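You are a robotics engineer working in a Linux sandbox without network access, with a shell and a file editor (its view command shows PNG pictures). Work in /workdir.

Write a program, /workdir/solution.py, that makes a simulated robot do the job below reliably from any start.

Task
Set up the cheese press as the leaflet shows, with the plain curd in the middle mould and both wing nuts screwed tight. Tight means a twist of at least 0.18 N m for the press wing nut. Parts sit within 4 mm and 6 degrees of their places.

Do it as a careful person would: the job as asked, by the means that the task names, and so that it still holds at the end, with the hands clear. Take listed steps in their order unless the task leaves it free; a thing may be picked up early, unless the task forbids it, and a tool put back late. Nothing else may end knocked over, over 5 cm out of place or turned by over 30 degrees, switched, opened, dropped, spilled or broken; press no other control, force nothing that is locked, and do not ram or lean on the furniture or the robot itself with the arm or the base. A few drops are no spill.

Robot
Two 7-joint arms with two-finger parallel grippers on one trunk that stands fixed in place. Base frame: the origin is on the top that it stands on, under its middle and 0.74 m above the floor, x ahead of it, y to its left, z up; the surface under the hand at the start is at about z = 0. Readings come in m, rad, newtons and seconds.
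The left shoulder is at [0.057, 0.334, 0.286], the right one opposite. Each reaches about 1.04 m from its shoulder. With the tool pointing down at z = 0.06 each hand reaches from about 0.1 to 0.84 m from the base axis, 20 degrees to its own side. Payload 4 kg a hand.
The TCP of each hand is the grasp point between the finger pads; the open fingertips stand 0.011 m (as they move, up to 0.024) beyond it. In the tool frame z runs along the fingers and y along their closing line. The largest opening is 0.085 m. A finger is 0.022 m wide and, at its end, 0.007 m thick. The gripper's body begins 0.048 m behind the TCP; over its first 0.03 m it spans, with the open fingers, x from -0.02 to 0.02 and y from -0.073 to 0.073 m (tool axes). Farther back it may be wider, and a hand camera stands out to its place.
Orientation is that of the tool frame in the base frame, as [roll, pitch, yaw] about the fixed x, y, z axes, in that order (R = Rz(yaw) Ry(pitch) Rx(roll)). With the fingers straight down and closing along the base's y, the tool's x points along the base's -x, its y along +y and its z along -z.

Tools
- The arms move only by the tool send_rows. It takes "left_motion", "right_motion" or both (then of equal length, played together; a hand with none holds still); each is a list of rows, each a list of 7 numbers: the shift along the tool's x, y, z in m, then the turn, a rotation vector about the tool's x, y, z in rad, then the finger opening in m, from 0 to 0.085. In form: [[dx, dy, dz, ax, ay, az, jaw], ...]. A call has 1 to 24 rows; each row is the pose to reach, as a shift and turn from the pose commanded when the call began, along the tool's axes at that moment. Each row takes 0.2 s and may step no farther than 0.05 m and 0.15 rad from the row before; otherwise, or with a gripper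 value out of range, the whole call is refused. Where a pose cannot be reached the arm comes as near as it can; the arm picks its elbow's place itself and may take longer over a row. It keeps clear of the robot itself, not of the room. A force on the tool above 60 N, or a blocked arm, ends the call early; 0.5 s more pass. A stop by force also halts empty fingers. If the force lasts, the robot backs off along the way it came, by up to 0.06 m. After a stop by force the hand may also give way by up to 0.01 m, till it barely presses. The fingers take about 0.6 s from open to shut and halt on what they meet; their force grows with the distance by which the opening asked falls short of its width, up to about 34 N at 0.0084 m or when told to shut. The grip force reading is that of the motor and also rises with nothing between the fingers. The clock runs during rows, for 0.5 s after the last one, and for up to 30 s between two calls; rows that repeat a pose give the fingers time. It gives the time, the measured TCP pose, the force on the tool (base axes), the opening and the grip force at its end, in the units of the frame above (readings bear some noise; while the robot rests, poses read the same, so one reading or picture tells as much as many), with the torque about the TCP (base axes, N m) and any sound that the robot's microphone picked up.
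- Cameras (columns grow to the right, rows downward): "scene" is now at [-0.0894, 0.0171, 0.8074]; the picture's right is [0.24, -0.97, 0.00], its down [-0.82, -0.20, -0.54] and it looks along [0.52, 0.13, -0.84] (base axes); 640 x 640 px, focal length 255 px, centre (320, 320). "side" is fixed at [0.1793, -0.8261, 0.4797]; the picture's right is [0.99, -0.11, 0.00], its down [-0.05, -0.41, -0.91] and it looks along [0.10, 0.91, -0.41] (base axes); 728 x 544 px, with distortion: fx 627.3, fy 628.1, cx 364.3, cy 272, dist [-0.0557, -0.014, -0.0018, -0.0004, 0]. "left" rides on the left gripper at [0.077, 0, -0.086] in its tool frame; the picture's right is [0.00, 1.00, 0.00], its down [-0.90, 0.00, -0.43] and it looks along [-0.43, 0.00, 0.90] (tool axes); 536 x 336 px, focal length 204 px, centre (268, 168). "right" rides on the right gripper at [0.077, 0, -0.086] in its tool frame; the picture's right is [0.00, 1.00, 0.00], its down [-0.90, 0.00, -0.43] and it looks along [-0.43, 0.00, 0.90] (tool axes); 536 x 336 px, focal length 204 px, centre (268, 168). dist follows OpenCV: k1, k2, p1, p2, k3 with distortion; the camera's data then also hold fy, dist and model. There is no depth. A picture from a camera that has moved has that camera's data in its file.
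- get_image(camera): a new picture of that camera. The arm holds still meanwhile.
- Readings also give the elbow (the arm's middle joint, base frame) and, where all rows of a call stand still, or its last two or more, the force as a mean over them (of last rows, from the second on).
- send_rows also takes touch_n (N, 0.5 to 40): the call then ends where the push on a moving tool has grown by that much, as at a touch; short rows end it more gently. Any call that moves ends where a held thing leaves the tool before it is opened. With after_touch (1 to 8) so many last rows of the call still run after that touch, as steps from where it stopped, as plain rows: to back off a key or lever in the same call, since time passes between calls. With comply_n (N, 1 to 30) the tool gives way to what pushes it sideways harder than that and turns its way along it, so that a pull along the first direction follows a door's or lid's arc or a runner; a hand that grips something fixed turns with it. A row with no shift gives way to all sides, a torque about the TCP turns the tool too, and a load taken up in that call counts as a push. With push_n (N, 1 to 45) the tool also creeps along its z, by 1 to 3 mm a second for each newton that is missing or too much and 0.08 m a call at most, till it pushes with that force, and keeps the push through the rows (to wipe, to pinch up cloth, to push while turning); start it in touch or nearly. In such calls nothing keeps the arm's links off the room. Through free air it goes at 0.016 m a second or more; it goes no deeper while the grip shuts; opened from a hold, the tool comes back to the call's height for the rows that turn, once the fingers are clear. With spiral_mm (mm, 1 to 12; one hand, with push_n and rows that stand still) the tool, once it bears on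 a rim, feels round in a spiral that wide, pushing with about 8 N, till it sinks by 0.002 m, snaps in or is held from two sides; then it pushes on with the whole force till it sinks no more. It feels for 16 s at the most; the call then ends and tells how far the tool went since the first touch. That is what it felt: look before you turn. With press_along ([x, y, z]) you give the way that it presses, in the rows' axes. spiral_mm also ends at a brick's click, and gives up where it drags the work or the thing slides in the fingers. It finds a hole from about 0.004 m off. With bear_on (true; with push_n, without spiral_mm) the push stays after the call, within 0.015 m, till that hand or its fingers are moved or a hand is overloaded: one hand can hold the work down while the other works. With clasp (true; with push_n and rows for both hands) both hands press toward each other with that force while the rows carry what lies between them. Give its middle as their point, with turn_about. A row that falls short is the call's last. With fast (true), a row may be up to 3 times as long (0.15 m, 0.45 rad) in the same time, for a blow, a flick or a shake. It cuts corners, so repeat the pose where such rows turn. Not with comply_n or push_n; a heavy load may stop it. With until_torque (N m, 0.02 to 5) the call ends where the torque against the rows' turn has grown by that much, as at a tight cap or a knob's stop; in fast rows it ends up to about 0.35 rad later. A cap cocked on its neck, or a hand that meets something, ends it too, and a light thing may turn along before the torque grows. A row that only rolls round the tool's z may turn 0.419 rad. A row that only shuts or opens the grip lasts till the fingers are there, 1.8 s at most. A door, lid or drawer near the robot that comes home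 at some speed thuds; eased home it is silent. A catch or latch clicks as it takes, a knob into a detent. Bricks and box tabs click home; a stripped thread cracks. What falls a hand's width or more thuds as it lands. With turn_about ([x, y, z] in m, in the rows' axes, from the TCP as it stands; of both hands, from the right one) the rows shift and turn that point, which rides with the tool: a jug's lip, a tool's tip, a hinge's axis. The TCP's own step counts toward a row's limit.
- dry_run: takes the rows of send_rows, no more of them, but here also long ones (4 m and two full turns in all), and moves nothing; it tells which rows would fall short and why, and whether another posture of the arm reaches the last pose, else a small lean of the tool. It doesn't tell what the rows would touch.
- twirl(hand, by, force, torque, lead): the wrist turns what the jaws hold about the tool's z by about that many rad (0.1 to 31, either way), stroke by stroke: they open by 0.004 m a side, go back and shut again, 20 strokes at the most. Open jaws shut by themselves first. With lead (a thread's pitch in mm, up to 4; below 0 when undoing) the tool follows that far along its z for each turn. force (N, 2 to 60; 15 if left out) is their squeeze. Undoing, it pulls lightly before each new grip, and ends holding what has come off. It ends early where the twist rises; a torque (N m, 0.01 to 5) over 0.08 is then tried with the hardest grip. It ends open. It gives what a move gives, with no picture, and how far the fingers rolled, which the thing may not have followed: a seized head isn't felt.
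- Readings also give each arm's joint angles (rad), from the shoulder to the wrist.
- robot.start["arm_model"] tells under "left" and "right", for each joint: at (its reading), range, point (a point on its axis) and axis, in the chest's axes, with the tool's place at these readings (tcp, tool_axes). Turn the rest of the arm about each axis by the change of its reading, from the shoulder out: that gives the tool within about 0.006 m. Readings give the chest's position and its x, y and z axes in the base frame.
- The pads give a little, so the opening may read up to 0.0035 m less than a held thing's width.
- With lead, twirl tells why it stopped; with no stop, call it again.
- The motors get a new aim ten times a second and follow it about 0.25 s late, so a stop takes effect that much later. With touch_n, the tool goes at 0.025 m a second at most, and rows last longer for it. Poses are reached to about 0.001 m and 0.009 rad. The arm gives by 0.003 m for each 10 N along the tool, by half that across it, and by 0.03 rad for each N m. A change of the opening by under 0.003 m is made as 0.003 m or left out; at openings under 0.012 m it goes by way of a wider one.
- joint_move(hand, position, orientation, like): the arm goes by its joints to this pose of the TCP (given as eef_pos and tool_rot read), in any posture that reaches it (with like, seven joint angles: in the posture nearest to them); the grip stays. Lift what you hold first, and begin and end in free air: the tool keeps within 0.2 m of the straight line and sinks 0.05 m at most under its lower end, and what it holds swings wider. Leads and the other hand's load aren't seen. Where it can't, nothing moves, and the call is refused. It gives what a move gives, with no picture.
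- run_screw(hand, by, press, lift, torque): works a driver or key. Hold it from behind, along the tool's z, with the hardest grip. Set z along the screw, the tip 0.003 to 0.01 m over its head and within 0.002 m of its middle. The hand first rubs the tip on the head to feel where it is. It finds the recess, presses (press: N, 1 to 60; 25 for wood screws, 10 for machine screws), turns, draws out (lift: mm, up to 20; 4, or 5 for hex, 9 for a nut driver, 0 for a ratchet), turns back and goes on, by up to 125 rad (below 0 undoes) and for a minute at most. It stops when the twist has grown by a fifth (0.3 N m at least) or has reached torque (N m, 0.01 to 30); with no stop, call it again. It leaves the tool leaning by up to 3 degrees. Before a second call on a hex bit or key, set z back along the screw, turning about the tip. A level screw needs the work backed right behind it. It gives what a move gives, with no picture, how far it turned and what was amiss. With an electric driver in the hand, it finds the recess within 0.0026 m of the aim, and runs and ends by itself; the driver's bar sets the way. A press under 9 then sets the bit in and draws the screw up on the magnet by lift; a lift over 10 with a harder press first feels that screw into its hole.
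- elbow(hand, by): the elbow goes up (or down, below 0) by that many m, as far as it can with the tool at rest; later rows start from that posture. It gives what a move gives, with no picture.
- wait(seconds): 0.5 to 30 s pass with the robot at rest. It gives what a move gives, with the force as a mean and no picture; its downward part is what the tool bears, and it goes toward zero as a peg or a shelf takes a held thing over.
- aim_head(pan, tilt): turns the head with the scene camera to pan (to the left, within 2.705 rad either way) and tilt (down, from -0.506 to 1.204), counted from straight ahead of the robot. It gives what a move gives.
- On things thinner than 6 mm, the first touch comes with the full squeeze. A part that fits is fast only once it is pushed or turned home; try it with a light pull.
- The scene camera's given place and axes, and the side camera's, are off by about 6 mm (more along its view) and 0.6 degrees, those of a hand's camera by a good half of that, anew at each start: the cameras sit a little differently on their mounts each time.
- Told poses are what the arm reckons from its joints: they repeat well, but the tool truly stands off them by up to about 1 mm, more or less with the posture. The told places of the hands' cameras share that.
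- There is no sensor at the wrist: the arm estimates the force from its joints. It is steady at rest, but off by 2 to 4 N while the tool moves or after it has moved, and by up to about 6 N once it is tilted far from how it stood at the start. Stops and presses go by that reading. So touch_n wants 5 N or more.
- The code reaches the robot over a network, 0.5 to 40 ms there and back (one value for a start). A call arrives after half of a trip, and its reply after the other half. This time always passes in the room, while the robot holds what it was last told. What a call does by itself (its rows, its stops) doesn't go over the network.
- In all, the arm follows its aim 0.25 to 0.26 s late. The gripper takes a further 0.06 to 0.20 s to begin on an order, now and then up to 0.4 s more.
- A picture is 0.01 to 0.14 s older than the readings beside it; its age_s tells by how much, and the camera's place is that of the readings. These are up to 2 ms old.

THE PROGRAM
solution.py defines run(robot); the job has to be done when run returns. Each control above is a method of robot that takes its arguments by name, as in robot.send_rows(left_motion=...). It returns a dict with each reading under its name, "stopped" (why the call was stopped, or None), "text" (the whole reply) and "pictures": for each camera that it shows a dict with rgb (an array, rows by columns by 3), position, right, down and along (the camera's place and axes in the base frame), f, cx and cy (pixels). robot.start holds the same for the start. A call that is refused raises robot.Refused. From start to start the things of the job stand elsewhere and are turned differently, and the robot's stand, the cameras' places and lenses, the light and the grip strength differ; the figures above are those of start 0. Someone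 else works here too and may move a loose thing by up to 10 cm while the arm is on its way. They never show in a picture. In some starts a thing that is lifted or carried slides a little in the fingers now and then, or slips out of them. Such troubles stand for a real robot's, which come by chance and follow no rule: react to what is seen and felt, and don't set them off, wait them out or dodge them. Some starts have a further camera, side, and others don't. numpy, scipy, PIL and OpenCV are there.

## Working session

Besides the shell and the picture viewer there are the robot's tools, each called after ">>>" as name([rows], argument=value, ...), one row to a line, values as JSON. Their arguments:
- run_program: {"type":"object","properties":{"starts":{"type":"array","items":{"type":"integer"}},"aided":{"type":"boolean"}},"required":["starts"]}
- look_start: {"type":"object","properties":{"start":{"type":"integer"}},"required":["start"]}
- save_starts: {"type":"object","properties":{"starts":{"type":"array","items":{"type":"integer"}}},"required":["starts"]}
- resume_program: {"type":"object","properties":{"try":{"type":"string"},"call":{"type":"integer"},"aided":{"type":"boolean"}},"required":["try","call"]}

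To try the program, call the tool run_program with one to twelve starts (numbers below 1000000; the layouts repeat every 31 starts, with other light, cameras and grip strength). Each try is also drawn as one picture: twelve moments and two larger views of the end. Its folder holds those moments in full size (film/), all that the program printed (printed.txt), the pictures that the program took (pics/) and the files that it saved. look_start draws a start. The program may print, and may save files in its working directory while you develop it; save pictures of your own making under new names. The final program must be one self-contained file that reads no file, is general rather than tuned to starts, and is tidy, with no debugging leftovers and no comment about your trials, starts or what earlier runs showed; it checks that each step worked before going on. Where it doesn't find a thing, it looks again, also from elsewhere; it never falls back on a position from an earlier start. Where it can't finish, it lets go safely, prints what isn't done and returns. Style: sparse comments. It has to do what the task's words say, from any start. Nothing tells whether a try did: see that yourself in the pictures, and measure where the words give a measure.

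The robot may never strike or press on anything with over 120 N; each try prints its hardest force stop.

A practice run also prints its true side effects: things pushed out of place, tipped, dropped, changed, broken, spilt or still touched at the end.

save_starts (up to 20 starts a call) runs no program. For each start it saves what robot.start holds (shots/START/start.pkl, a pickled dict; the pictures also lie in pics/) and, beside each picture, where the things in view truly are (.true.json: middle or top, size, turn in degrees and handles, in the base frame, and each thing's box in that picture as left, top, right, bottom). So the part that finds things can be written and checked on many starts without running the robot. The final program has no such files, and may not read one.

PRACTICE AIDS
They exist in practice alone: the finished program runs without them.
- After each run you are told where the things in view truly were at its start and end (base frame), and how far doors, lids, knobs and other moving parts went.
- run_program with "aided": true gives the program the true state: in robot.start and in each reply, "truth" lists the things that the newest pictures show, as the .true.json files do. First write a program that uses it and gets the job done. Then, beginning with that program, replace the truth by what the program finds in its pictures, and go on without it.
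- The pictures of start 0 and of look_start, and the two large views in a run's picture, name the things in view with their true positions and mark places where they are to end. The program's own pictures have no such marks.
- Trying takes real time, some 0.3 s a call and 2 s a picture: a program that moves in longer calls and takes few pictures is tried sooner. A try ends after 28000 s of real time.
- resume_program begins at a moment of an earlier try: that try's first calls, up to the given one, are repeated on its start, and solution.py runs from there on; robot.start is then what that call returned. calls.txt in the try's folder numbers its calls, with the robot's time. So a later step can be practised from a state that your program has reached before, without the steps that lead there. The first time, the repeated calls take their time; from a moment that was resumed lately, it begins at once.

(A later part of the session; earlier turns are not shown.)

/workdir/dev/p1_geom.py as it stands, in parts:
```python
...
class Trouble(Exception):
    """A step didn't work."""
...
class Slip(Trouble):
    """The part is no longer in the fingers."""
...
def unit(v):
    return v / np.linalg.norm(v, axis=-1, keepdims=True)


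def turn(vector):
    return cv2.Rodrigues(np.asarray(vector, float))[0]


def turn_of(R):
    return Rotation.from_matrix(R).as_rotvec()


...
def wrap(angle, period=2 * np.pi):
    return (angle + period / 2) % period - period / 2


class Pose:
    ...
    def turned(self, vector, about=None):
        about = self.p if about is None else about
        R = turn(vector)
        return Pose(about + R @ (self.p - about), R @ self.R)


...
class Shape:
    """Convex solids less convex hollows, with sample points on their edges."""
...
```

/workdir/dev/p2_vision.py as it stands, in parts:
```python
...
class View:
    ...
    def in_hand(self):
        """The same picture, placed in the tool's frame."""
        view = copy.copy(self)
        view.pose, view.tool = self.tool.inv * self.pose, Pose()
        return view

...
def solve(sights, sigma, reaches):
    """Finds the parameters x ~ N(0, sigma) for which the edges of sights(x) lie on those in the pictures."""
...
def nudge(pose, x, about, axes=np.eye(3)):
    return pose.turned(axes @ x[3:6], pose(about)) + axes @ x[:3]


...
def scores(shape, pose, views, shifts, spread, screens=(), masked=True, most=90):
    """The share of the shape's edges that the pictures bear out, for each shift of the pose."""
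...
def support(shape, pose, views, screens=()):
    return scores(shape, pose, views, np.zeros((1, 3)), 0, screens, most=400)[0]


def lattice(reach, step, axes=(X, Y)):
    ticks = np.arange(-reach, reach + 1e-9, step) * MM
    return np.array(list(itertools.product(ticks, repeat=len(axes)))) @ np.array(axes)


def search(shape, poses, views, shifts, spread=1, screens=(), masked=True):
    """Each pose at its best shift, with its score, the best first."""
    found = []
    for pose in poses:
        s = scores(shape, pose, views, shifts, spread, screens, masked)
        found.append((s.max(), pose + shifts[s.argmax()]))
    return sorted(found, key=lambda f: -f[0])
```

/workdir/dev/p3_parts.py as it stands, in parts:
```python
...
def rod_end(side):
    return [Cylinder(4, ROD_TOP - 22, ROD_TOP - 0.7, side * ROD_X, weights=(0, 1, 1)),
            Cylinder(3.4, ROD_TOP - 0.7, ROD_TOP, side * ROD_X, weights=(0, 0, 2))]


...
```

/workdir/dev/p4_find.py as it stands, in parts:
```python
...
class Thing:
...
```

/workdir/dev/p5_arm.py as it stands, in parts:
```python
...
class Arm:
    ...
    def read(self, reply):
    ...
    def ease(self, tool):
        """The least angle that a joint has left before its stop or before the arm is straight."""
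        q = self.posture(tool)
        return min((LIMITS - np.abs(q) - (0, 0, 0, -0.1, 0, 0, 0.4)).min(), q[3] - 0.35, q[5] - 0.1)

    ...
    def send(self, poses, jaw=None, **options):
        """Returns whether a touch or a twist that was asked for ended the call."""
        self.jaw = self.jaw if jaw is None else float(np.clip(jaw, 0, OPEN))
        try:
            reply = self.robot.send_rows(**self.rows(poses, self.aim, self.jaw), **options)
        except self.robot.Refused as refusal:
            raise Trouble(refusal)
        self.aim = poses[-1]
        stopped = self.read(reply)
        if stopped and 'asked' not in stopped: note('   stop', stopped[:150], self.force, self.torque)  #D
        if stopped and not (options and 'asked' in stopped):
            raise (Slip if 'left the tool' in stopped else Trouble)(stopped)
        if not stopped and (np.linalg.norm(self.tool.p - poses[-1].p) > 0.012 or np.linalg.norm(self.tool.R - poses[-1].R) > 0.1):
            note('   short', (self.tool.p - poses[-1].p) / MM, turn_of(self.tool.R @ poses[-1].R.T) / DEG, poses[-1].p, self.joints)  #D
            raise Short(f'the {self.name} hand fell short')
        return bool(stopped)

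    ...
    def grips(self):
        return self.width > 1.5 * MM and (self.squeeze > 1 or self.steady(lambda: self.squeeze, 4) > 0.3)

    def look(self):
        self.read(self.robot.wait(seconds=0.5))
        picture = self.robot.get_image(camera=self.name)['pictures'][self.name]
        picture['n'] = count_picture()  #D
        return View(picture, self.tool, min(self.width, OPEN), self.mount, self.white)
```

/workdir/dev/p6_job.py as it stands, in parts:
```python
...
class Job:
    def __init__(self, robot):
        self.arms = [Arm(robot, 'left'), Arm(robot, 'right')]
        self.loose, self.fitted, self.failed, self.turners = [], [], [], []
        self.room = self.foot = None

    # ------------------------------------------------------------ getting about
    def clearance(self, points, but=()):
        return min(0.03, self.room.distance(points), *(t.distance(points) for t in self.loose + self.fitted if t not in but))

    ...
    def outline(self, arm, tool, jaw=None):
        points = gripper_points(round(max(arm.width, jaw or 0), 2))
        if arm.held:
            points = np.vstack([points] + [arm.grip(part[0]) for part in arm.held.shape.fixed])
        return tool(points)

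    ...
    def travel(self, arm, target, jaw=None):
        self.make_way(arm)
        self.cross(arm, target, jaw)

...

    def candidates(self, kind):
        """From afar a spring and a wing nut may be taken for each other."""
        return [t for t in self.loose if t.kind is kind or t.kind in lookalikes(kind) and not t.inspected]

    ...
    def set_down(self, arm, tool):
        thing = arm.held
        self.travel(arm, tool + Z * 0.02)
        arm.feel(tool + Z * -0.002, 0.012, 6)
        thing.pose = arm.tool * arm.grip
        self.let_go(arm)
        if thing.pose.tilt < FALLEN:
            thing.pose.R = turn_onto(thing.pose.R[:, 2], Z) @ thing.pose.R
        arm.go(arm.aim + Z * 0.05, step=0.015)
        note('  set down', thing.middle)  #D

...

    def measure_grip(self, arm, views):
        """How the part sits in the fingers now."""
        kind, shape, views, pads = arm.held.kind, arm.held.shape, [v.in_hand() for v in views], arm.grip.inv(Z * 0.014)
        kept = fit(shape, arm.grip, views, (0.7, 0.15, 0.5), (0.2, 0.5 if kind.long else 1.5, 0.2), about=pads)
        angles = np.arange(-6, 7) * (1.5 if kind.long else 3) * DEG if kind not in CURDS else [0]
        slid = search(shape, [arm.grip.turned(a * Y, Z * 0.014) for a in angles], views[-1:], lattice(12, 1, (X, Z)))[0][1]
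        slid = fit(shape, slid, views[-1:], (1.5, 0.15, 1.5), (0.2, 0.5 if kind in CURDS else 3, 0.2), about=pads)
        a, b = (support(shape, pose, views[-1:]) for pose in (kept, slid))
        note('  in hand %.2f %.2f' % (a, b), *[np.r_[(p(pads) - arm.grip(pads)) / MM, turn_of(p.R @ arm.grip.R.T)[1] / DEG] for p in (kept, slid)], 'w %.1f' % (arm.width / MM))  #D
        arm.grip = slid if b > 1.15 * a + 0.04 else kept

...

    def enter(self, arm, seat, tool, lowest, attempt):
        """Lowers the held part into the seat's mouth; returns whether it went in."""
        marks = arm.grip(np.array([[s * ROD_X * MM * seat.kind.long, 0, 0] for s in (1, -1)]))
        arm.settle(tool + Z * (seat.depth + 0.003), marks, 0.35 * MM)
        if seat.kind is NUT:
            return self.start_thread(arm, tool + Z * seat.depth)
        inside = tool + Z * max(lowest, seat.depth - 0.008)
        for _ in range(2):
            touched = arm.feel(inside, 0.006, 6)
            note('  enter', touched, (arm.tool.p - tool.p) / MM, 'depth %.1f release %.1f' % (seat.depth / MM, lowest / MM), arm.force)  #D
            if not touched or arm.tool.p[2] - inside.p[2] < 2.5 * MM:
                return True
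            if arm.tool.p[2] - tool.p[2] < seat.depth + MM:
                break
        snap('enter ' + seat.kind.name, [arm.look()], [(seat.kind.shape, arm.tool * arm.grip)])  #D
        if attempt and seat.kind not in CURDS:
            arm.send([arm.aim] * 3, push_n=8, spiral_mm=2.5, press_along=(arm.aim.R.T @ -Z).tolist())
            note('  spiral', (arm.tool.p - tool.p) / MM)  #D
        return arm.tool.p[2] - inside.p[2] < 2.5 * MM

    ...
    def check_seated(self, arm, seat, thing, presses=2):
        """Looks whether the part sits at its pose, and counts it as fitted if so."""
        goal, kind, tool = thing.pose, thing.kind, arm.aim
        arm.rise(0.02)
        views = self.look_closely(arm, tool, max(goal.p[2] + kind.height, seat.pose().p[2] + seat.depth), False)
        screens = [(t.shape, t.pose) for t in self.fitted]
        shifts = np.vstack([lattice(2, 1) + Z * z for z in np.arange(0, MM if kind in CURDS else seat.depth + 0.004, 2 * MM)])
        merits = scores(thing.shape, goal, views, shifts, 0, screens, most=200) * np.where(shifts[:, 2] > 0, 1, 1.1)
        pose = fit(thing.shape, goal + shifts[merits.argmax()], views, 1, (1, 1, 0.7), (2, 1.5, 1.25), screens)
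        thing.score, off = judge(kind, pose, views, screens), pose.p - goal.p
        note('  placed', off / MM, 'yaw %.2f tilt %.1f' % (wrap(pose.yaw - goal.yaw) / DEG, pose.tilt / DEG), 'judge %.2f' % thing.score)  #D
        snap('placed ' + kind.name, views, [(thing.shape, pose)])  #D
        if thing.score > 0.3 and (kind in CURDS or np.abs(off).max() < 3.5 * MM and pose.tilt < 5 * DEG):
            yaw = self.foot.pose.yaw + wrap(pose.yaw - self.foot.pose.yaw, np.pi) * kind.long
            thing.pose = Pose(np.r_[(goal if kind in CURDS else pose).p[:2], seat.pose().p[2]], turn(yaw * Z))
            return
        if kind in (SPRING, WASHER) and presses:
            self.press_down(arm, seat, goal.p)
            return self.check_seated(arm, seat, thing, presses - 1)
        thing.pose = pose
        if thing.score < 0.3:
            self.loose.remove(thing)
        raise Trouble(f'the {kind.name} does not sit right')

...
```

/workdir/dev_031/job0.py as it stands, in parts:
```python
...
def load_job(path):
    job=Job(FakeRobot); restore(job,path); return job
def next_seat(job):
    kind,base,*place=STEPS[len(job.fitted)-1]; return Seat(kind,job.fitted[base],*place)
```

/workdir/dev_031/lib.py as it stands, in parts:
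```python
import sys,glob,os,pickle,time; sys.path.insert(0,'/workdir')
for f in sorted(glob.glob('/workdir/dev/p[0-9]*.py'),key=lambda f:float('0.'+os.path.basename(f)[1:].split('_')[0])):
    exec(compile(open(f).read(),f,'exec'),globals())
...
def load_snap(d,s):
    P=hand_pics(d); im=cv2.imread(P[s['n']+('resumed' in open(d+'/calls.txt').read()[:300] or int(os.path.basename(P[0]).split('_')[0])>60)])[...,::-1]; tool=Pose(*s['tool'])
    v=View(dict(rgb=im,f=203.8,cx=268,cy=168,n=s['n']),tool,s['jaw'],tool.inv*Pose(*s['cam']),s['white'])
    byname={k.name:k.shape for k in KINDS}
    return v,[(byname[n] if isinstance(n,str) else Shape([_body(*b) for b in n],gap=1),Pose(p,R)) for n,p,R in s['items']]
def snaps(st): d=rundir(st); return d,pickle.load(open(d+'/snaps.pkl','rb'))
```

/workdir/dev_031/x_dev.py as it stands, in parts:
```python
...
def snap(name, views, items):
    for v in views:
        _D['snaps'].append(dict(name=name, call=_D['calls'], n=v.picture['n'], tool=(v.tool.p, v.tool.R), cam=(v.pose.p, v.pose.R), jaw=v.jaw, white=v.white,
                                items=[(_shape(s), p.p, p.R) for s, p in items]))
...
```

```bash
cd /workdir && for d in runs/031_start* runs/034_start*; do echo -n "${d:5:13} "; sed -n "/== wing nut \[128/,\$p" $d/log.txt | grep -E "on rod|turned|pulled| nut \[" | sed -E 's/ +/ /g' | awk '{ if ($2=="on"||$1=="on") printf("| on %s ", $0 ~ /True/ ? "T":"F"); }' ; python - "$d" <<'E'
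import sys,re
L=open(sys.argv[1]+'/log.txt').read().split('\n')
o=[]
for l in L:
    m=re.search(r'(on rod|turned|pulled) (True|False)? ?\[(.*?)\]',l)
    if m: o.append('%s %.1f'%(m.group(1)[0],float(m.group(3).split()[2])))
    m=re.search(r' nut \[.*z ([\d.]+) yaw',l)
    if m: o.append('z'+m.group(1))
print(' '.join(o))
E
done 2>&1 | sed 's/| on [TF] //g' | cut -c1-200
```

```text
031_start1023 o -1.6 t -2.5 p 0.1 z157.8 o -2.1 t -3.0 p 0.0 z156.5 z158.7 z156.1 z153.5 z151.4
031_start1027 o -1.7 t -2.3 p 0.0 z155.6 o -2.4 t -2.8 p 0.0 z158.0 z157.6 z156.3 z153.8 z151.9
031_start1028 o -1.2 t -1.9 p 0.0 z156.9 o -2.2 t -2.9 p 0.0 z156.0 z158.5 z158.5 z154.1 z152.9
031_start1030 o -1.5 t -2.2 p 0.1 z158.7 o -1.8 t -2.7 p 0.0 z157.5 z157.9 z156.6 z153.5 z150.9
031_start1032 o -1.8 t -2.4 p 0.1 z158.3 o -1.8 t -2.5 p 0.0 z156.8 z158.8 z158.6 z153.2 z151.1
031_start1034 
031_start1035 o -1.5 t -2.1 p 0.0 z159.1 o -2.4 t -2.5 p 0.0 z158.1 z158.1 z157.2 z152.5 z150.4
031_start1038 o -1.4 t -2.0 p 0.0 z158.1 o -2.6 t -3.6 p 0.0 z158.2 z157.7 z157.9 z154.2 z150.1
031_start1039 o -1.2 t -1.9 p 0.0 z158.0
031_start1042 o -1.5 t -1.8 p 0.0 z157.9 o -1.9 t -2.9 p 0.1 z158.1 z158.3 z157.6 z153.8 z150.5
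031_start1047 o -1.3 t -1.9 p 0.0 z158.3
031_start1051 
034_start1034 o -1.6 t -2.2 p 0.0 z159.0 o -2.2 t -3.0 p 0.1 z158.0 z159.3 z158.7 z153.5 z150.1
034_start2028 
034_start2029 o -1.5 t -1.7 p 0.0 z158.1 o -1.7 t -2.6 p 0.1 z160.2 z159.0 z159.5 z154.6 z151.6
034_start2031 o -1.2 t -1.8 p 0.0 z157.6 o -2.6 t -3.3 p 0.0 z157.0 z158.4 z155.6 z153.8 z155.9
034_start2033 o -1.6 t -2.2 p 0.0 z158.6 o -2.6 t -3.2 p 0.0 z158.6 z159.0 z157.0 z154.4 z147.5
034_start2035 o -1.6 t -2.1 p 0.0 z159.0 o -2.8 t -3.4 p 0.0 z157.4 z158.5 z156.0 z153.9 z147.0
034_start2036 o -1.6 t -2.1 p 0.0 z157.3 o -1.5 t -2.4 p 0.1 z157.5 z158.0 z157.2 z154.0 z150.9
034_start2037 o -1.4 t -2.0 p 0.0 z158.1 o -1.8 t -2.4 p 0.0 z158.1 z158.0 z158.3 z153.5 z151.6
034_start2038 o -0.9 t -1.9 p 0.0 z158.4 o -2.1 t -2.4 p 0.0 z156.7 z157.6 z157.3 z153.7 z150.6
034_start2039 
034_start2041 o -1.5 t -2.0 p 0.0 z158.5 o -1.1 t -2.0 p 0.0 z159.0 z158.1 z157.8 z153.1 z151.4
034_start2043 o -1.8 t -2.4 p 0.1 z157.0 o -2.4 t -3.0 p 0.0 z155.9 z158.2 z154.7 z154.1 z150.3
```

```bash
cd /workdir && cat > solution.py <<'E'
import numpy as np
def run(robot):
    r = robot.get_image(camera='right')
    for cam in ('right','scene'):
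      r = robot.get_image(camera=cam)
      for t in r['truth']:
        if any(k in str(t.get('name')) for k in ('nut','red','washer')): print({k: v for k, v in t.items() if k not in ('box',)})
    w = robot.wait(seconds=0.5)
    print(w['right_eef_pos'], w['right_tool_rot'], w['right_grip_width'])
E
sed -n 948,957p runs/034_start2031/calls.txt
```

```text
948 1168.8 s get_image
949 1169.7 s send_rows
950 1170.7 s send_rows
951 1171.6 s send_rows
952 1173.7 s send_rows
953 1178.9 s send_rows
954 1180.6 s send_rows
955 1182.1 s send_rows
956 1183.0 s send_rows
957 1183.7 s send_rows
```

>>> resume_program(try="034_start2031", call=952, aided=true)

```text
start 2031: the program ran to its end; ended at 1175 s after 4 calls; force stops 0; side effects: press nut1 is still touched; picture: runs/036_start2031/film.png
truly, at the start (base frame, m): cheese press foot middle [0.38, 0.0, 0.088], turned -90.0 degrees; whey pan middle [0.496, 0.373, 0.014], turned -89.0 degrees; draining plate middle [0.405, 0.29, 0.016], turned -90.0 degrees; cheese mould middle [0.493, -0.155, 0.03], turned 81.0 degrees; chilli curd middle [0.415, -0.295, 0.021], turned -90.0 degrees; cheese follower middle [0.335, -0.21, 0.024], turned -90.0 degrees; cheese mould middle [0.495, -0.295, 0.03], turned -90.0 degrees; plain curd middle [0.403, -0.384, 0.021], turned -8.0 degrees; cheese follower middle [0.323, -0.335, 0.024], turned 176.0 degrees; cheese mould middle [0.495, -0.38, 0.03], turned -90.0 degrees; herb curd middle [0.415, -0.21, 0.021], turned -90.0 degrees; cheese follower middle [0.308, -0.409, 0.024], turned -34.0 degrees; wooden press bar middle [0.312, 0.27, 0.025], turned -90.0 degrees; red press bar middle [0.252, 0.27, 0.022], turned -90.0 degrees; press spring middle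 [0.178, 0.054, 0.012], turned 11.0 degrees; brass press washer middle [0.255, -0.196, 0.017], turned -90.0 degrees
truly, at the end (base frame, m): cheese press foot middle [0.38, 0.0, 0.088], turned -90.0 degrees; whey pan middle [0.381, 0.0, 0.038], turned -90.0 degrees; draining plate middle [0.381, -0.002, 0.044], turned -90.0 degrees; cheese mould middle [0.382, 0.064, 0.069], turned 110.0 degrees; chilli curd middle [0.382, 0.064, 0.065], turned -79.0 degrees; cheese follower middle [0.382, 0.064, 0.094], turned -90.0 degrees; cheese mould middle [0.381, -0.068, 0.069], turned -56.0 degrees; plain curd middle [0.382, -0.002, 0.065], turned 26.0 degrees; cheese follower middle [0.382, -0.003, 0.094], turned -139.0 degrees; cheese mould middle [0.381, -0.003, 0.069], turned -16.0 degrees; herb curd middle [0.382, -0.07, 0.065], turned -89.0 degrees; cheese follower middle [0.382, -0.068, 0.094], turned -19.0 degrees; wooden press bar middle [0.381, 0.001, 0.117], turned -90.0 degrees; red press bar middle [0.381, 0.0, 0.152], turned -90.0 degrees; press spring middle [0.38, 0.128, 0.136], turned -10.0 degrees; brass press washer middle [0.381, 0.128, 0.158], turned -60.0 degrees
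{'name': 'red press bar', 'centre': [0.381, 0.0, 0.152], 'size': [0.29, 0.024, 0.008], 'yaw': -90.0, 'tilt': 0, 'foot_top_z': [0.148, 0.156]}
{'name': 'brass press washer', 'centre': [0.381, 0.128, 0.158], 'size': [0.024, 0.024, 0.004], 'yaw': -60.0, 'tilt': 0, 'foot_top_z': [0.156, 0.16]}
{'name': 'red press bar', 'centre': [0.381, 0.0, 0.152], 'size': [0.29, 0.024, 0.008], 'yaw': -90.0, 'tilt': 0, 'foot_top_z': [0.148, 0.156]}
{'name': 'brass press washer', 'centre': [0.381, 0.128, 0.158], 'size': [0.024, 0.024, 0.004], 'yaw': -60.0, 'tilt': 0, 'foot_top_z': [0.156, 0.16]}
[0.381, -0.1273, 0.1919] [-3.139, 0.014, 3.14] 0.0156
```

```bash
cd /workdir && cat dev/show.py; RAW=1 ./py dev/show.py 034_start2031 "^nut$|seat wing" 26 6 6
```

```text
# show.py start[,start] pattern [r k cols]
from dev.lib import *
import re
r,k,cols=(list(map(int,sys.argv[3:]))+[50,3,5][len(sys.argv[3:]):])
ims=[]
for st in sys.argv[1].split(','):
    d,S=snaps(st)
    for s in S:
        if re.search(sys.argv[2],'%s %d'%(s['name'],s['call'])):
            v,items=load_snap(d,s); sh,p=items[-1]
            ims.append(overlay(v,items if not os.environ.get('RAW') else [],p(sh.middle) if r else None,r,k,'%s %s %d'%(st[-5:],s['name'],s['call'])))
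print(len(ims)); save(grid(ims[:40],cols))
6
```

View /workdir/pics/a.png

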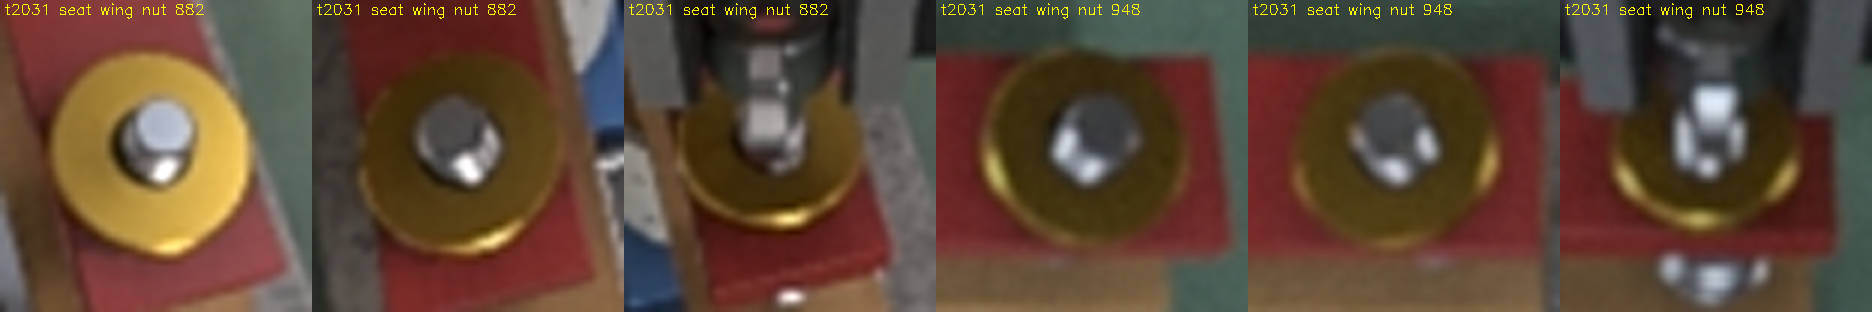

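```bash
cd /workdir && RAW=1 ./py dev/show.py 034_start2031 "^nut " 28 5 6
```

```text
12
```

View /workdir/pics/a.png

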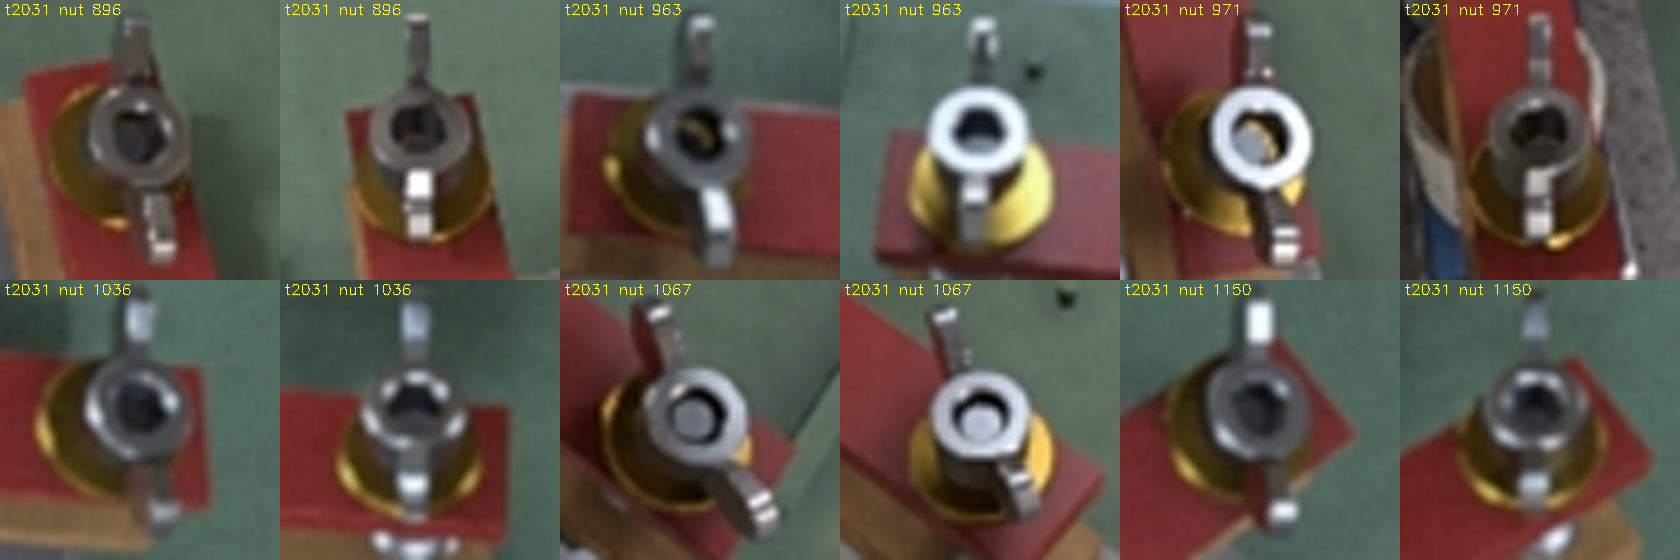

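```bash
cd /workdir && rm -rf dev_034 && cp -r dev dev_034 && cat > /tmp/w/e1.py <<'E'
from dev.ed import ed
J='p6_job.py'
ed('p5_arm.py',"""        if stopped and not (options and 'asked' in stopped):
""","""        if stopped and not (options and 'asked' in stopped or 'spiral_mm' in options and 'sank' in stopped):
""")
ed(J,"self.loose, self.fitted, self.failed, self.turners = [], [], [], []","self.loose, self.fitted, self.failed, self.lost, self.turners = [], [], [], [], []")

# in-hand measurement and line-up
s=open('/workdir/dev/'+J).read()
a=s.index("    def measure_grip("); b=s.index("    def enter(")
s=s[:a]+'''    def measure_grip(self, arm, grip, views):
        """How the part sits in the fingers now, when it sat like grip before."""
        kind, shape, views, pads = arm.held.kind, arm.held.shape, [v.in_hand() for v in views], grip.inv(Z * 0.014)
        if not arm.grips():
            raise Slip(f'the {kind.name} is not in the fingers')
        kept = fit(shape, grip, views, (0.7, 0.15, 0.5), (0.2, 0.5 if kind.long else 1.5, 0.2), about=pads)
        angles = np.arange(-6, 7) * (1.5 if kind.long else 3) * DEG if kind not in CURDS else [0]
        slid = search(shape, [grip.turned(a * Y, Z * 0.014) for a in angles], views[-1:], lattice(12, 1, (X, Z)))[0][1]
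        slid = fit(shape, slid, views[-1:], (1.5, 0.15, 1.5), (0.2, 0.5 if kind in CURDS else 3, 0.2), about=pads)
        a, b = (support(shape, pose, views[-1:]) for pose in (kept, slid))
        note('  in hand %.2f %.2f' % (a, b), *[np.r_[(p(pads) - grip(pads)) / MM, turn_of(p.R @ grip.R.T)[1] / DEG] for p in (kept, slid)], 'w %.1f' % (arm.width / MM))  #D
        arm.grip = slid if b > (1 if kind.long or kind in (MOULD, WASHER) else 1.15) * a + 0.04 else kept
        if kind.long and self.regrips < 3 and (a < 0.45 or np.abs(arm.grip(shape.corners) - grip(shape.corners)).max() > 5 * MM):
            self.regrips += 1
            raise Trouble(f'the {kind.name} has slid in the fingers')

    def sight(self, arm, seat, views):
        """The seat, as this hand's camera finds it from close by."""
        base, shape = seat.base, seat.base.shape
        if seat.on_rod:
            self.find_foot(views)
            rods = [part for s in (1, -1) if s * seat.offset[0] >= 0 for part in rod_end(s)]
            shape = Shape(rods + (FOOT.shape.solids[:1] if seat.kind.long else []), gap=1)
        screens = [[(t.shape, t.pose) for t in self.fitted if t is not base] + [(arm.held.shape, v.tool * arm.grip)] for v in views]
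        if not seat.on_rod:
            shifts = lattice(7, 0.7)
            merits = sum(scores(shape, base.pose, [v], shifts, 0, s, most=200) for v, s in zip(views, screens))
            note('  coarse', shifts[(merits / (1 + np.sum(shifts ** 2, 1) / 0.02 ** 2)).argmax()] / MM)  #D
            base.pose = base.pose + shifts[(merits / (1 + np.sum(shifts ** 2, 1) / 0.02 ** 2)).argmax()]

        def moved(x):
            return nudge(base.pose, np.r_[x[:3], 0, 0, x[3]], seat.offset)
        x = solve(lambda x: [(v, shape, v.pose.inv * moved(x), s, True) for v, s in zip(views, screens)],
                  (MM, MM, 0.5 * MM, (0.1 if seat.kind.long else 0.001) * DEG), (3, 2, 1.5, 1.25))
        note('  seat', x[:3] / MM, '%.2f' % (x[3] / DEG), 'support', np.array([support(shape, moved(x), [v], s) for v, s in zip(views, screens)]))  #D
        for v in views: snap('seat ' + seat.kind.name, [v], [(arm.held.shape, v.tool * arm.grip), (shape, moved(x))])  #D
        return seat.pose(moved(x))

    def line_up(self, arm, seat, spun):
        """Looks at the seat and the held part from beside and over it; returns the part's goal."""
        kind, grip, views = seat.kind, arm.grip, []
        hover = seat.pose() * spun * grip.inv + Z * (seat.depth + 0.012)
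        away = unit(-hover.R[:, 0] * (1, 1, 0)) * (0.055 if kind.long else 0.048)
        asides = [hover + turn(a * DEG * Z) @ away + Z * 0.006 for a in ((80, -80) if kind.long else (30, -30, 70, -70, 100, -100))]
        asides = [p for p in asides if arm.ease(p) > 0 and self.clearance(self.outline(arm, p), [arm.held]) > 0.006]
        for pose in asides[:2] + [hover]:
            self.travel(arm, pose + Z * max(0, (pose * grip).p[2] - (pose * arm.grip).p[2]))
            views.append(arm.look())
            self.measure_grip(arm, grip, views)
        return self.sight(arm, seat, views) * spun

'''+s[b:]
open('/workdir/dev/'+J,'w').write(s)
ed(J,"        self.room = self.foot = None\n","        self.room, self.foot, self.regrips = None, None, 0\n")
ed(J,"        if attempt and seat.kind not in CURDS:","        if attempt > (0 if seat.on_rod else 1) and seat.kind not in CURDS:")
ed(J,"""        thing = arm.held
        for attempt in range(4):""","""        thing = arm.held
        for attempt in range(3):""")
ed(J,"""        shifts = np.vstack([lattice(2, 1) + Z * z for z in np.arange(0, MM if kind in CURDS else seat.depth + 0.004, 2 * MM)])
        merits = scores(thing.shape, goal, views, shifts, 0, screens, most=200) * np.where(shifts[:, 2] > 0, 1, 1.1)
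""","""        play = 2 if seat.on_rod else 5
        shifts = np.vstack([lattice(play, 1) + Z * z for z in np.arange(0, MM if kind in CURDS else seat.depth + 0.004, 2 * MM)])
        merits = scores(thing.shape, goal, views, shifts, 0, screens, most=200) * np.where(shifts[:, 2] > 0, 1, 1.1)
        merits /= 1 + np.sum(shifts[:, :2] ** 2, 1) / 0.02 ** 2
""")
ed(J,"np.abs(off).max() < 3.5 * MM and pose.tilt < 5 * DEG):","np.all(np.abs(off) < (play + 1.5, play + 1.5, 3.5) * np.array(MM)) and pose.tilt < 5 * DEG):")
ed(J,"""    def candidates(self, kind):""",'''    def find_foot(self, views):
        """Measures the foot anew; if it has been moved, what is fitted has moved with it."""
        old, screens = self.foot.pose, [(t.shape, t.pose) for t in self.fitted[1:]]
        poses = [old.turned(a * DEG * Z) for a in np.arange(-8, 8.1, 0.8)]
        new = search(FOOT.shape, poses, views, lattice(15, 1.5), 1, screens)[0][1]
        new = fit(FOOT.shape, new, views, (1, 1, 0.01), (0.001, 0.001, 1), screens=screens)
        a, b = (scores(FOOT.shape, pose, views, lattice(1.4, 0.7), 0, screens, most=300).max() for pose in (old, new))
        note('  foot %.2f %.2f' % (a, b), (new.p - old.p) / MM, '%.2f' % (wrap(new.yaw - old.yaw) / DEG))  #D
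        if b > a + 0.12:
            for thing in self.fitted:
                thing.pose = new * old.inv * thing.pose

    def candidates(self, kind):''')
E
./py /tmp/w/e1.py
cat > /tmp/w/t_sight.py <<'E'
from dev.job0 import *
import re,itertools
def cases(st):
    d,S=snaps(st); states=sorted(int(re.search(r'state(\d+)',f).group(1)) for f in glob.glob(d+'/state*.pkl'))
    for call,g in itertools.groupby([s for s in S if s['name'].startswith('seat ')],key=lambda s:s['call']):
        g=list(g); n=max(x for x in states if x<=call)
        yield d,call,'%s/state%d.pkl'%(os.path.basename(d),n),g
out=[]
def note(*a): out.append(a)
rng=np.random.default_rng(0)
for st in sys.argv[1:]:
  for d,call,path,g in cases(st):
    job=load_job(path); seat=next_seat(job); L=[load_snap(d,s) for s in g]; views=[v for v,_ in L]
    arm=job.arms[0]; arm.held=Thing(seat.kind,Pose()); arm.grip=views[-1].tool.inv*L[-1][1][0][1]
    old=seat.pose(L[-1][1][1][1]); out.clear(); t0=time.time()
    new=job.sight(arm,seat,views); dt=time.time()-t0; first=[a for a in out if 'foot' in a[0] or 'coarse' in a[0]]
    job=load_job(path); seat=next_seat(job); a=rng.uniform(0,6.3); off=np.array([np.cos(a),np.sin(a),0])*5*MM
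    if seat.on_rod:
        M=job.foot.pose.turned(rng.uniform(-3,3)*DEG*Z)*job.foot.pose.inv
        for t in job.fitted: t.pose=M*t.pose+off
    else: seat.base.pose=seat.base.pose+off
    out.clear(); far=job.sight(arm,seat,views); second=[a for a in out if 'foot' in a[0]]
    e1,e2=np.linalg.norm((new.p-old.p)[:2])/MM,np.linalg.norm((far.p-old.p)[:2])/MM
    print(st[-4:],call,seat.kind.name[:7],'%.2f %.2f'%(e1,e2),'!' if e1>0.5 else '', '?' if e2>0.8 else '',*first[0],second[0][0] if second else '','t%.1f'%dt)
E
(./py /tmp/w/t_sight.py 034_start2039 034_start2029 034_start2033 > /tmp/w/o1.txt & ./py /tmp/w/t_sight.py 034_start2035 034_start2036 034_start2041 034_start2043 > /tmp/w/o2.txt; wait); cat /tmp/w/o1.txt | sed -E 's/ +/ /g' | head -62; cat /tmp/w/o[12].txt | wc -l; echo; grep -E '[!?]' /tmp/w/o2.txt | sed -E 's/ +/ /g'
```

```text
0
Traceback (most recent call last):
  File "/tmp/w/t_sight.py", line 24, in <module>
    print(st[-4:],call,seat.kind.name[:7],'%.2f %.2f'%(e1,e2),'!' if e1>0.5 else '', '?' if e2>0.8 else '',*first[0],second[0][0] if second else '','t%.1f'%dt)
                                                                                                            ~~~~~^^^
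IndexError: list index out of range
Traceback (most recent call last):
  File "/tmp/w/t_sight.py", line 24, in <module>
    print(st[-4:],call,seat.kind.name[:7],'%.2f %.2f'%(e1,e2),'!' if e1>0.5 else '', '?' if e2>0.8 else '',*first[0],second[0][0] if second else '','t%.1f'%dt)
                                                                                                            ~~~~~^^^
IndexError: list index out of range
```

```bash
cd /workdir && sed -i 's/^def note(\*a): out.append(a)/import dev.lib; dev.lib.note=lambda *a: out.append(a)/' /tmp/w/t_sight.py
(./py /tmp/w/t_sight.py 034_start2039 034_start2029 034_start2033 > /tmp/w/o1.txt & ./py /tmp/w/t_sight.py 034_start2035 034_start2036 034_start2041 034_start2043 > /tmp/w/o2.txt; wait); cat /tmp/w/o1.txt | sed -E 's/ +/ /g' | head -62; cat /tmp/w/o[12].txt | wc -l; echo; grep -E '[!?]' /tmp/w/o2.txt | sed -E 's/ +/ /g'
```

```text
2039 68 whey pa 0.00 4.02 ? foot 0.31 0.28 [ 4.33 -0.11 -0. ] -2.49 foot 0.24 0.31 t0.3
2039 114 drainin 0.14 0.04 coarse [ 0.7 -0.7 0. ] t0.1
2039 155 mould 0.53 0.73 ! coarse [0. 0.7 0. ] t0.1
2039 195 mould 0.92 1.31 ! ? coarse [1.4 0. 0. ] t0.1
2039 213 mould 0.61 0.63 ! coarse [0.7 0. 0. ] t0.1
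2039 260 mould 4.65 4.62 ! ? coarse [ 2.8 -2.8 0. ] t0.1
2039 276 mould 4.68 4.71 ! ? coarse [ 2.8 -3.5 0. ] t0.1
2039 324 mould 5.21 5.19 ! ? coarse [-0.7 -3.5 0. ] t0.1
2039 344 mould 5.80 5.60 ! ? coarse [-0.7 -3.5 0. ] t0.1
2039 390 chilli 0.01 0.00 coarse [0.7 1.4 0. ] t0.1
2039 457 plain c 3.41 3.41 ! ? coarse [-1.4 3.5 0. ] t0.1
2039 502 herb cu 0.01 0.00 coarse [1.4 0. 0. ] t0.1
2039 544 followe 0.01 0.03 coarse [-0.7 0.7 0. ] t0.1
2039 582 followe 4.44 1.11 ! ? coarse [-0.7 4.2 0. ] t0.1
2039 598 followe 3.96 3.96 ! ? coarse [-1.4 3.5 0. ] t0.1
2039 636 followe 3.91 3.90 ! ? coarse [-2.1 3.5 0. ] t0.1
2039 650 followe 3.88 3.88 ! ? coarse [-2.1 3.5 0. ] t0.1
2039 687 followe 3.76 3.76 ! ? coarse [-1.4 2.8 0. ] t0.1
2039 701 followe 3.72 3.72 ! ? coarse [-1.4 2.8 0. ] t0.1
2039 741 followe 3.62 3.61 ! ? coarse [-1.4 -2.1 0. ] t0.1
2039 763 followe 3.75 3.75 ! ? coarse [-1.4 2.8 0. ] t0.1
2039 800 followe 3.39 3.40 ! ? coarse [-2.1 -2.1 0. ] t0.1
2039 817 followe 2.83 2.83 ! ? coarse [-1.4 -2.1 0. ] t0.1
2039 879 followe 4.87 4.98 ! ? coarse [-2.8 -5.6 0. ] t0.1
2039 923 followe 3.40 3.40 ! ? coarse [ 2.8 -1.4 0. ] t0.1
2039 940 followe 3.34 3.33 ! ? coarse [ 2.8 -1.4 0. ] t0.1
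2039 991 followe 2.37 2.49 ! ? coarse [-2.1 1.4 0. ] t0.1
2039 1015 followe 4.94 3.56 ! ? coarse [-3.5 4.2 0. ] t0.1
2039 1031 followe 1.87 10.18 ! ? coarse [-1.4 1.4 0. ] t0.1
2039 1049 followe 1.80 1.47 ! ? coarse [-2.8 0.7 0. ] t0.1
2039 1099 followe 2.48 9.03 ! ? coarse [-2.1 0. 0. ] t0.1
2039 1116 followe 0.06 0.92 ? coarse [0.7 0. 0. ] t0.1
2029 69 whey pa 0.00 4.79 ? foot 0.30 0.26 [ 3.43 0.49 -0. ] -1.65 foot 0.22 0.26 t0.3
2029 118 drainin 0.00 0.17 coarse [0. 0. 0.] t0.1
2029 162 mould 0.68 0.27 ! coarse [0.7 0.7 0. ] t0.1
2029 198 mould 0.34 0.48 coarse [0.7 0. 0. ] t0.1
2029 239 mould 0.90 2.15 ! ? coarse [0.7 0. 0. ] t0.1
2029 280 chilli 0.00 0.01 coarse [0. 0. 0.] t0.1
2029 326 plain c 0.01 0.01 coarse [-0.7 0. 0. ] t0.1
2029 376 herb cu 0.01 0.01 coarse [0. 0.7 0. ] t0.1
2029 418 followe 0.00 0.00 coarse [-0.7 0. 0. ] t0.1
2029 462 followe 0.01 0.01 coarse [-0.7 0. 0. ] t0.1
2029 504 followe 0.01 0.01 coarse [ 0.7 -0.7 0. ] t0.1
2029 547 wooden 0.00 0.03 foot 0.42 0.42 [ 0.49 0.25 -0. ] 0.05 foot 0.18 0.40 t0.7
2029 590 spring 0.00 0.00 foot 0.60 0.60 [0.01 0.02 0. ] 0.04 foot 0.35 0.60 t0.6
2029 643 spring 0.00 0.10 foot 0.73 0.73 [ 0.04 -0.73 -0. ] 0.02 foot 0.45 0.73 t0.7
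2029 689 red bar 0.00 0.24 foot 0.38 0.37 [ 1.07 0.04 -0. ] 0.12 foot 0.25 0.38 t0.9
2029 728 washer 0.00 0.06 foot 0.61 0.62 [0.95 0. 0. ] 0.04 foot 0.38 0.57 t0.8
2029 766 washer 0.00 5.41 ? foot 0.67 0.67 [ 1.48 -0.48 -0. ] -0.55 foot 0.59 0.67 t0.8
2029 804 wing nu 0.00 0.01 foot 0.65 0.63 [0.27 0.08 0. ] 0.11 foot 0.35 0.65 t0.8
2029 885 wing nu 0.00 2.87 ? foot 0.68 0.70 [ 1.09 -0.14 -0. ] -0.51 foot 0.45 0.49 t0.8
2033 69 whey pa 0.00 4.94 ? foot 0.28 0.28 [ 0.25 1.33 -0. ] -0.08 foot 0.24 0.28 t0.3
2033 113 drainin 1.17 1.16 ! ? coarse [ 0. -2.1 0. ] t0.1
2033 157 mould 0.94 1.02 ! ? coarse [-0.7 0. 0. ] t0.1
2033 194 mould 0.00 1.97 ? coarse [0. 0. 0.] t0.1
2033 233 mould 0.00 1.88 ? coarse [0. 0. 0.] t0.1
2033 276 chilli 0.01 0.00 coarse [0. 1.4 0. ] t0.1
2033 381 plain c 0.00 0.00 coarse [-0.7 0.7 0. ] t0.1
2033 427 herb cu 0.00 0.00 coarse [0. 0. 0.] t0.1
2033 468 followe 0.01 0.01 coarse [0. 0.7 0. ] t0.1
2033 510 followe 0.00 0.00 coarse [-0.7 0. 0. ] t0.1
2033 554 followe 0.00 0.01 coarse [0. 0. 0.] t0.1
148

2035 69 whey pa 0.00 4.69 ? foot 0.30 0.26 [-2.71 -0.03 -0. ] 1.72 foot 0.16 0.26 t0.3
2035 153 mould 1.13 0.12 ! coarse [-1.4 0. 0. ] t0.1
2035 672 red bar 0.00 4.66 ? foot 0.42 0.42 [-0.6 0.17 -0. ] 0.05 foot 0.38 0.39 t1.0
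2036 69 whey pa 0.00 6.30 ? foot 0.31 0.33 [ 3.62 1.91 -0. ] -1.63 foot 0.23 0.34 t0.3
2036 112 drainin 2.22 2.23 ! ? coarse [ 0. -0.7 0. ] t0.1
2036 151 mould 0.93 0.14 ! coarse [-0.7 -0.7 0. ] t0.1
2036 191 mould 1.13 0.03 ! coarse [-0.7 0. 0. ] t0.1
2036 230 mould 1.01 1.22 ! ? coarse [-0.7 -0.7 0. ] t0.1
2036 557 wooden 0.00 0.91 ? foot 0.42 0.42 [ 0.18 -0.88 -0. ] 0.02 foot 0.35 0.41 t0.8
2036 685 red bar 0.00 6.14 ? foot 0.39 0.42 [ 0.61 -0.74 0. ] 0.03 foot 0.32 0.41 t0.9
2041 69 whey pa 0.00 4.00 ? foot 0.29 0.27 [ 6.3 0.32 -0. ] -2.65 foot 0.26 0.29 t0.3
2041 112 drainin 0.00 1.36 ? coarse [0. 0. 0.] t0.1
2041 152 mould 0.78 0.01 ! coarse [-0.7 -0.7 0. ] t0.1
2041 226 mould 0.26 1.33 ? coarse [-0.7 -1.4 0. ] t0.1
2043 69 whey pa 0.00 2.73 ? foot 0.27 0.28 [ 4.44 12.71 -0. ] -1.90 foot 0.23 0.29 t0.3
2043 116 drainin 0.00 3.69 ? coarse [0. 0. 0.] t0.1
2043 193 mould 0.00 1.24 ? coarse [0. 0. 0.] t0.1
2043 233 mould 1.75 1.56 ! ? coarse [ 0. -0.7 0. ] t0.1
2043 610 wooden 0.00 5.52 ? foot 0.40 0.40 [ 0.11 -0.33 -0. ] -0.01 foot 0.28 0.38 t0.8
2043 969 red bar 0.00 4.43 ? foot 0.42 0.42 [ 0.11 -0.73 -0. ] -0.17 foot 0.28 0.37 t0.9
2043 1098 wing nu 0.00 1.67 ? foot 0.62 0.61 [-0.31 0.16 0. ] -0.05 foot 0.53 0.62 t0.9
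```

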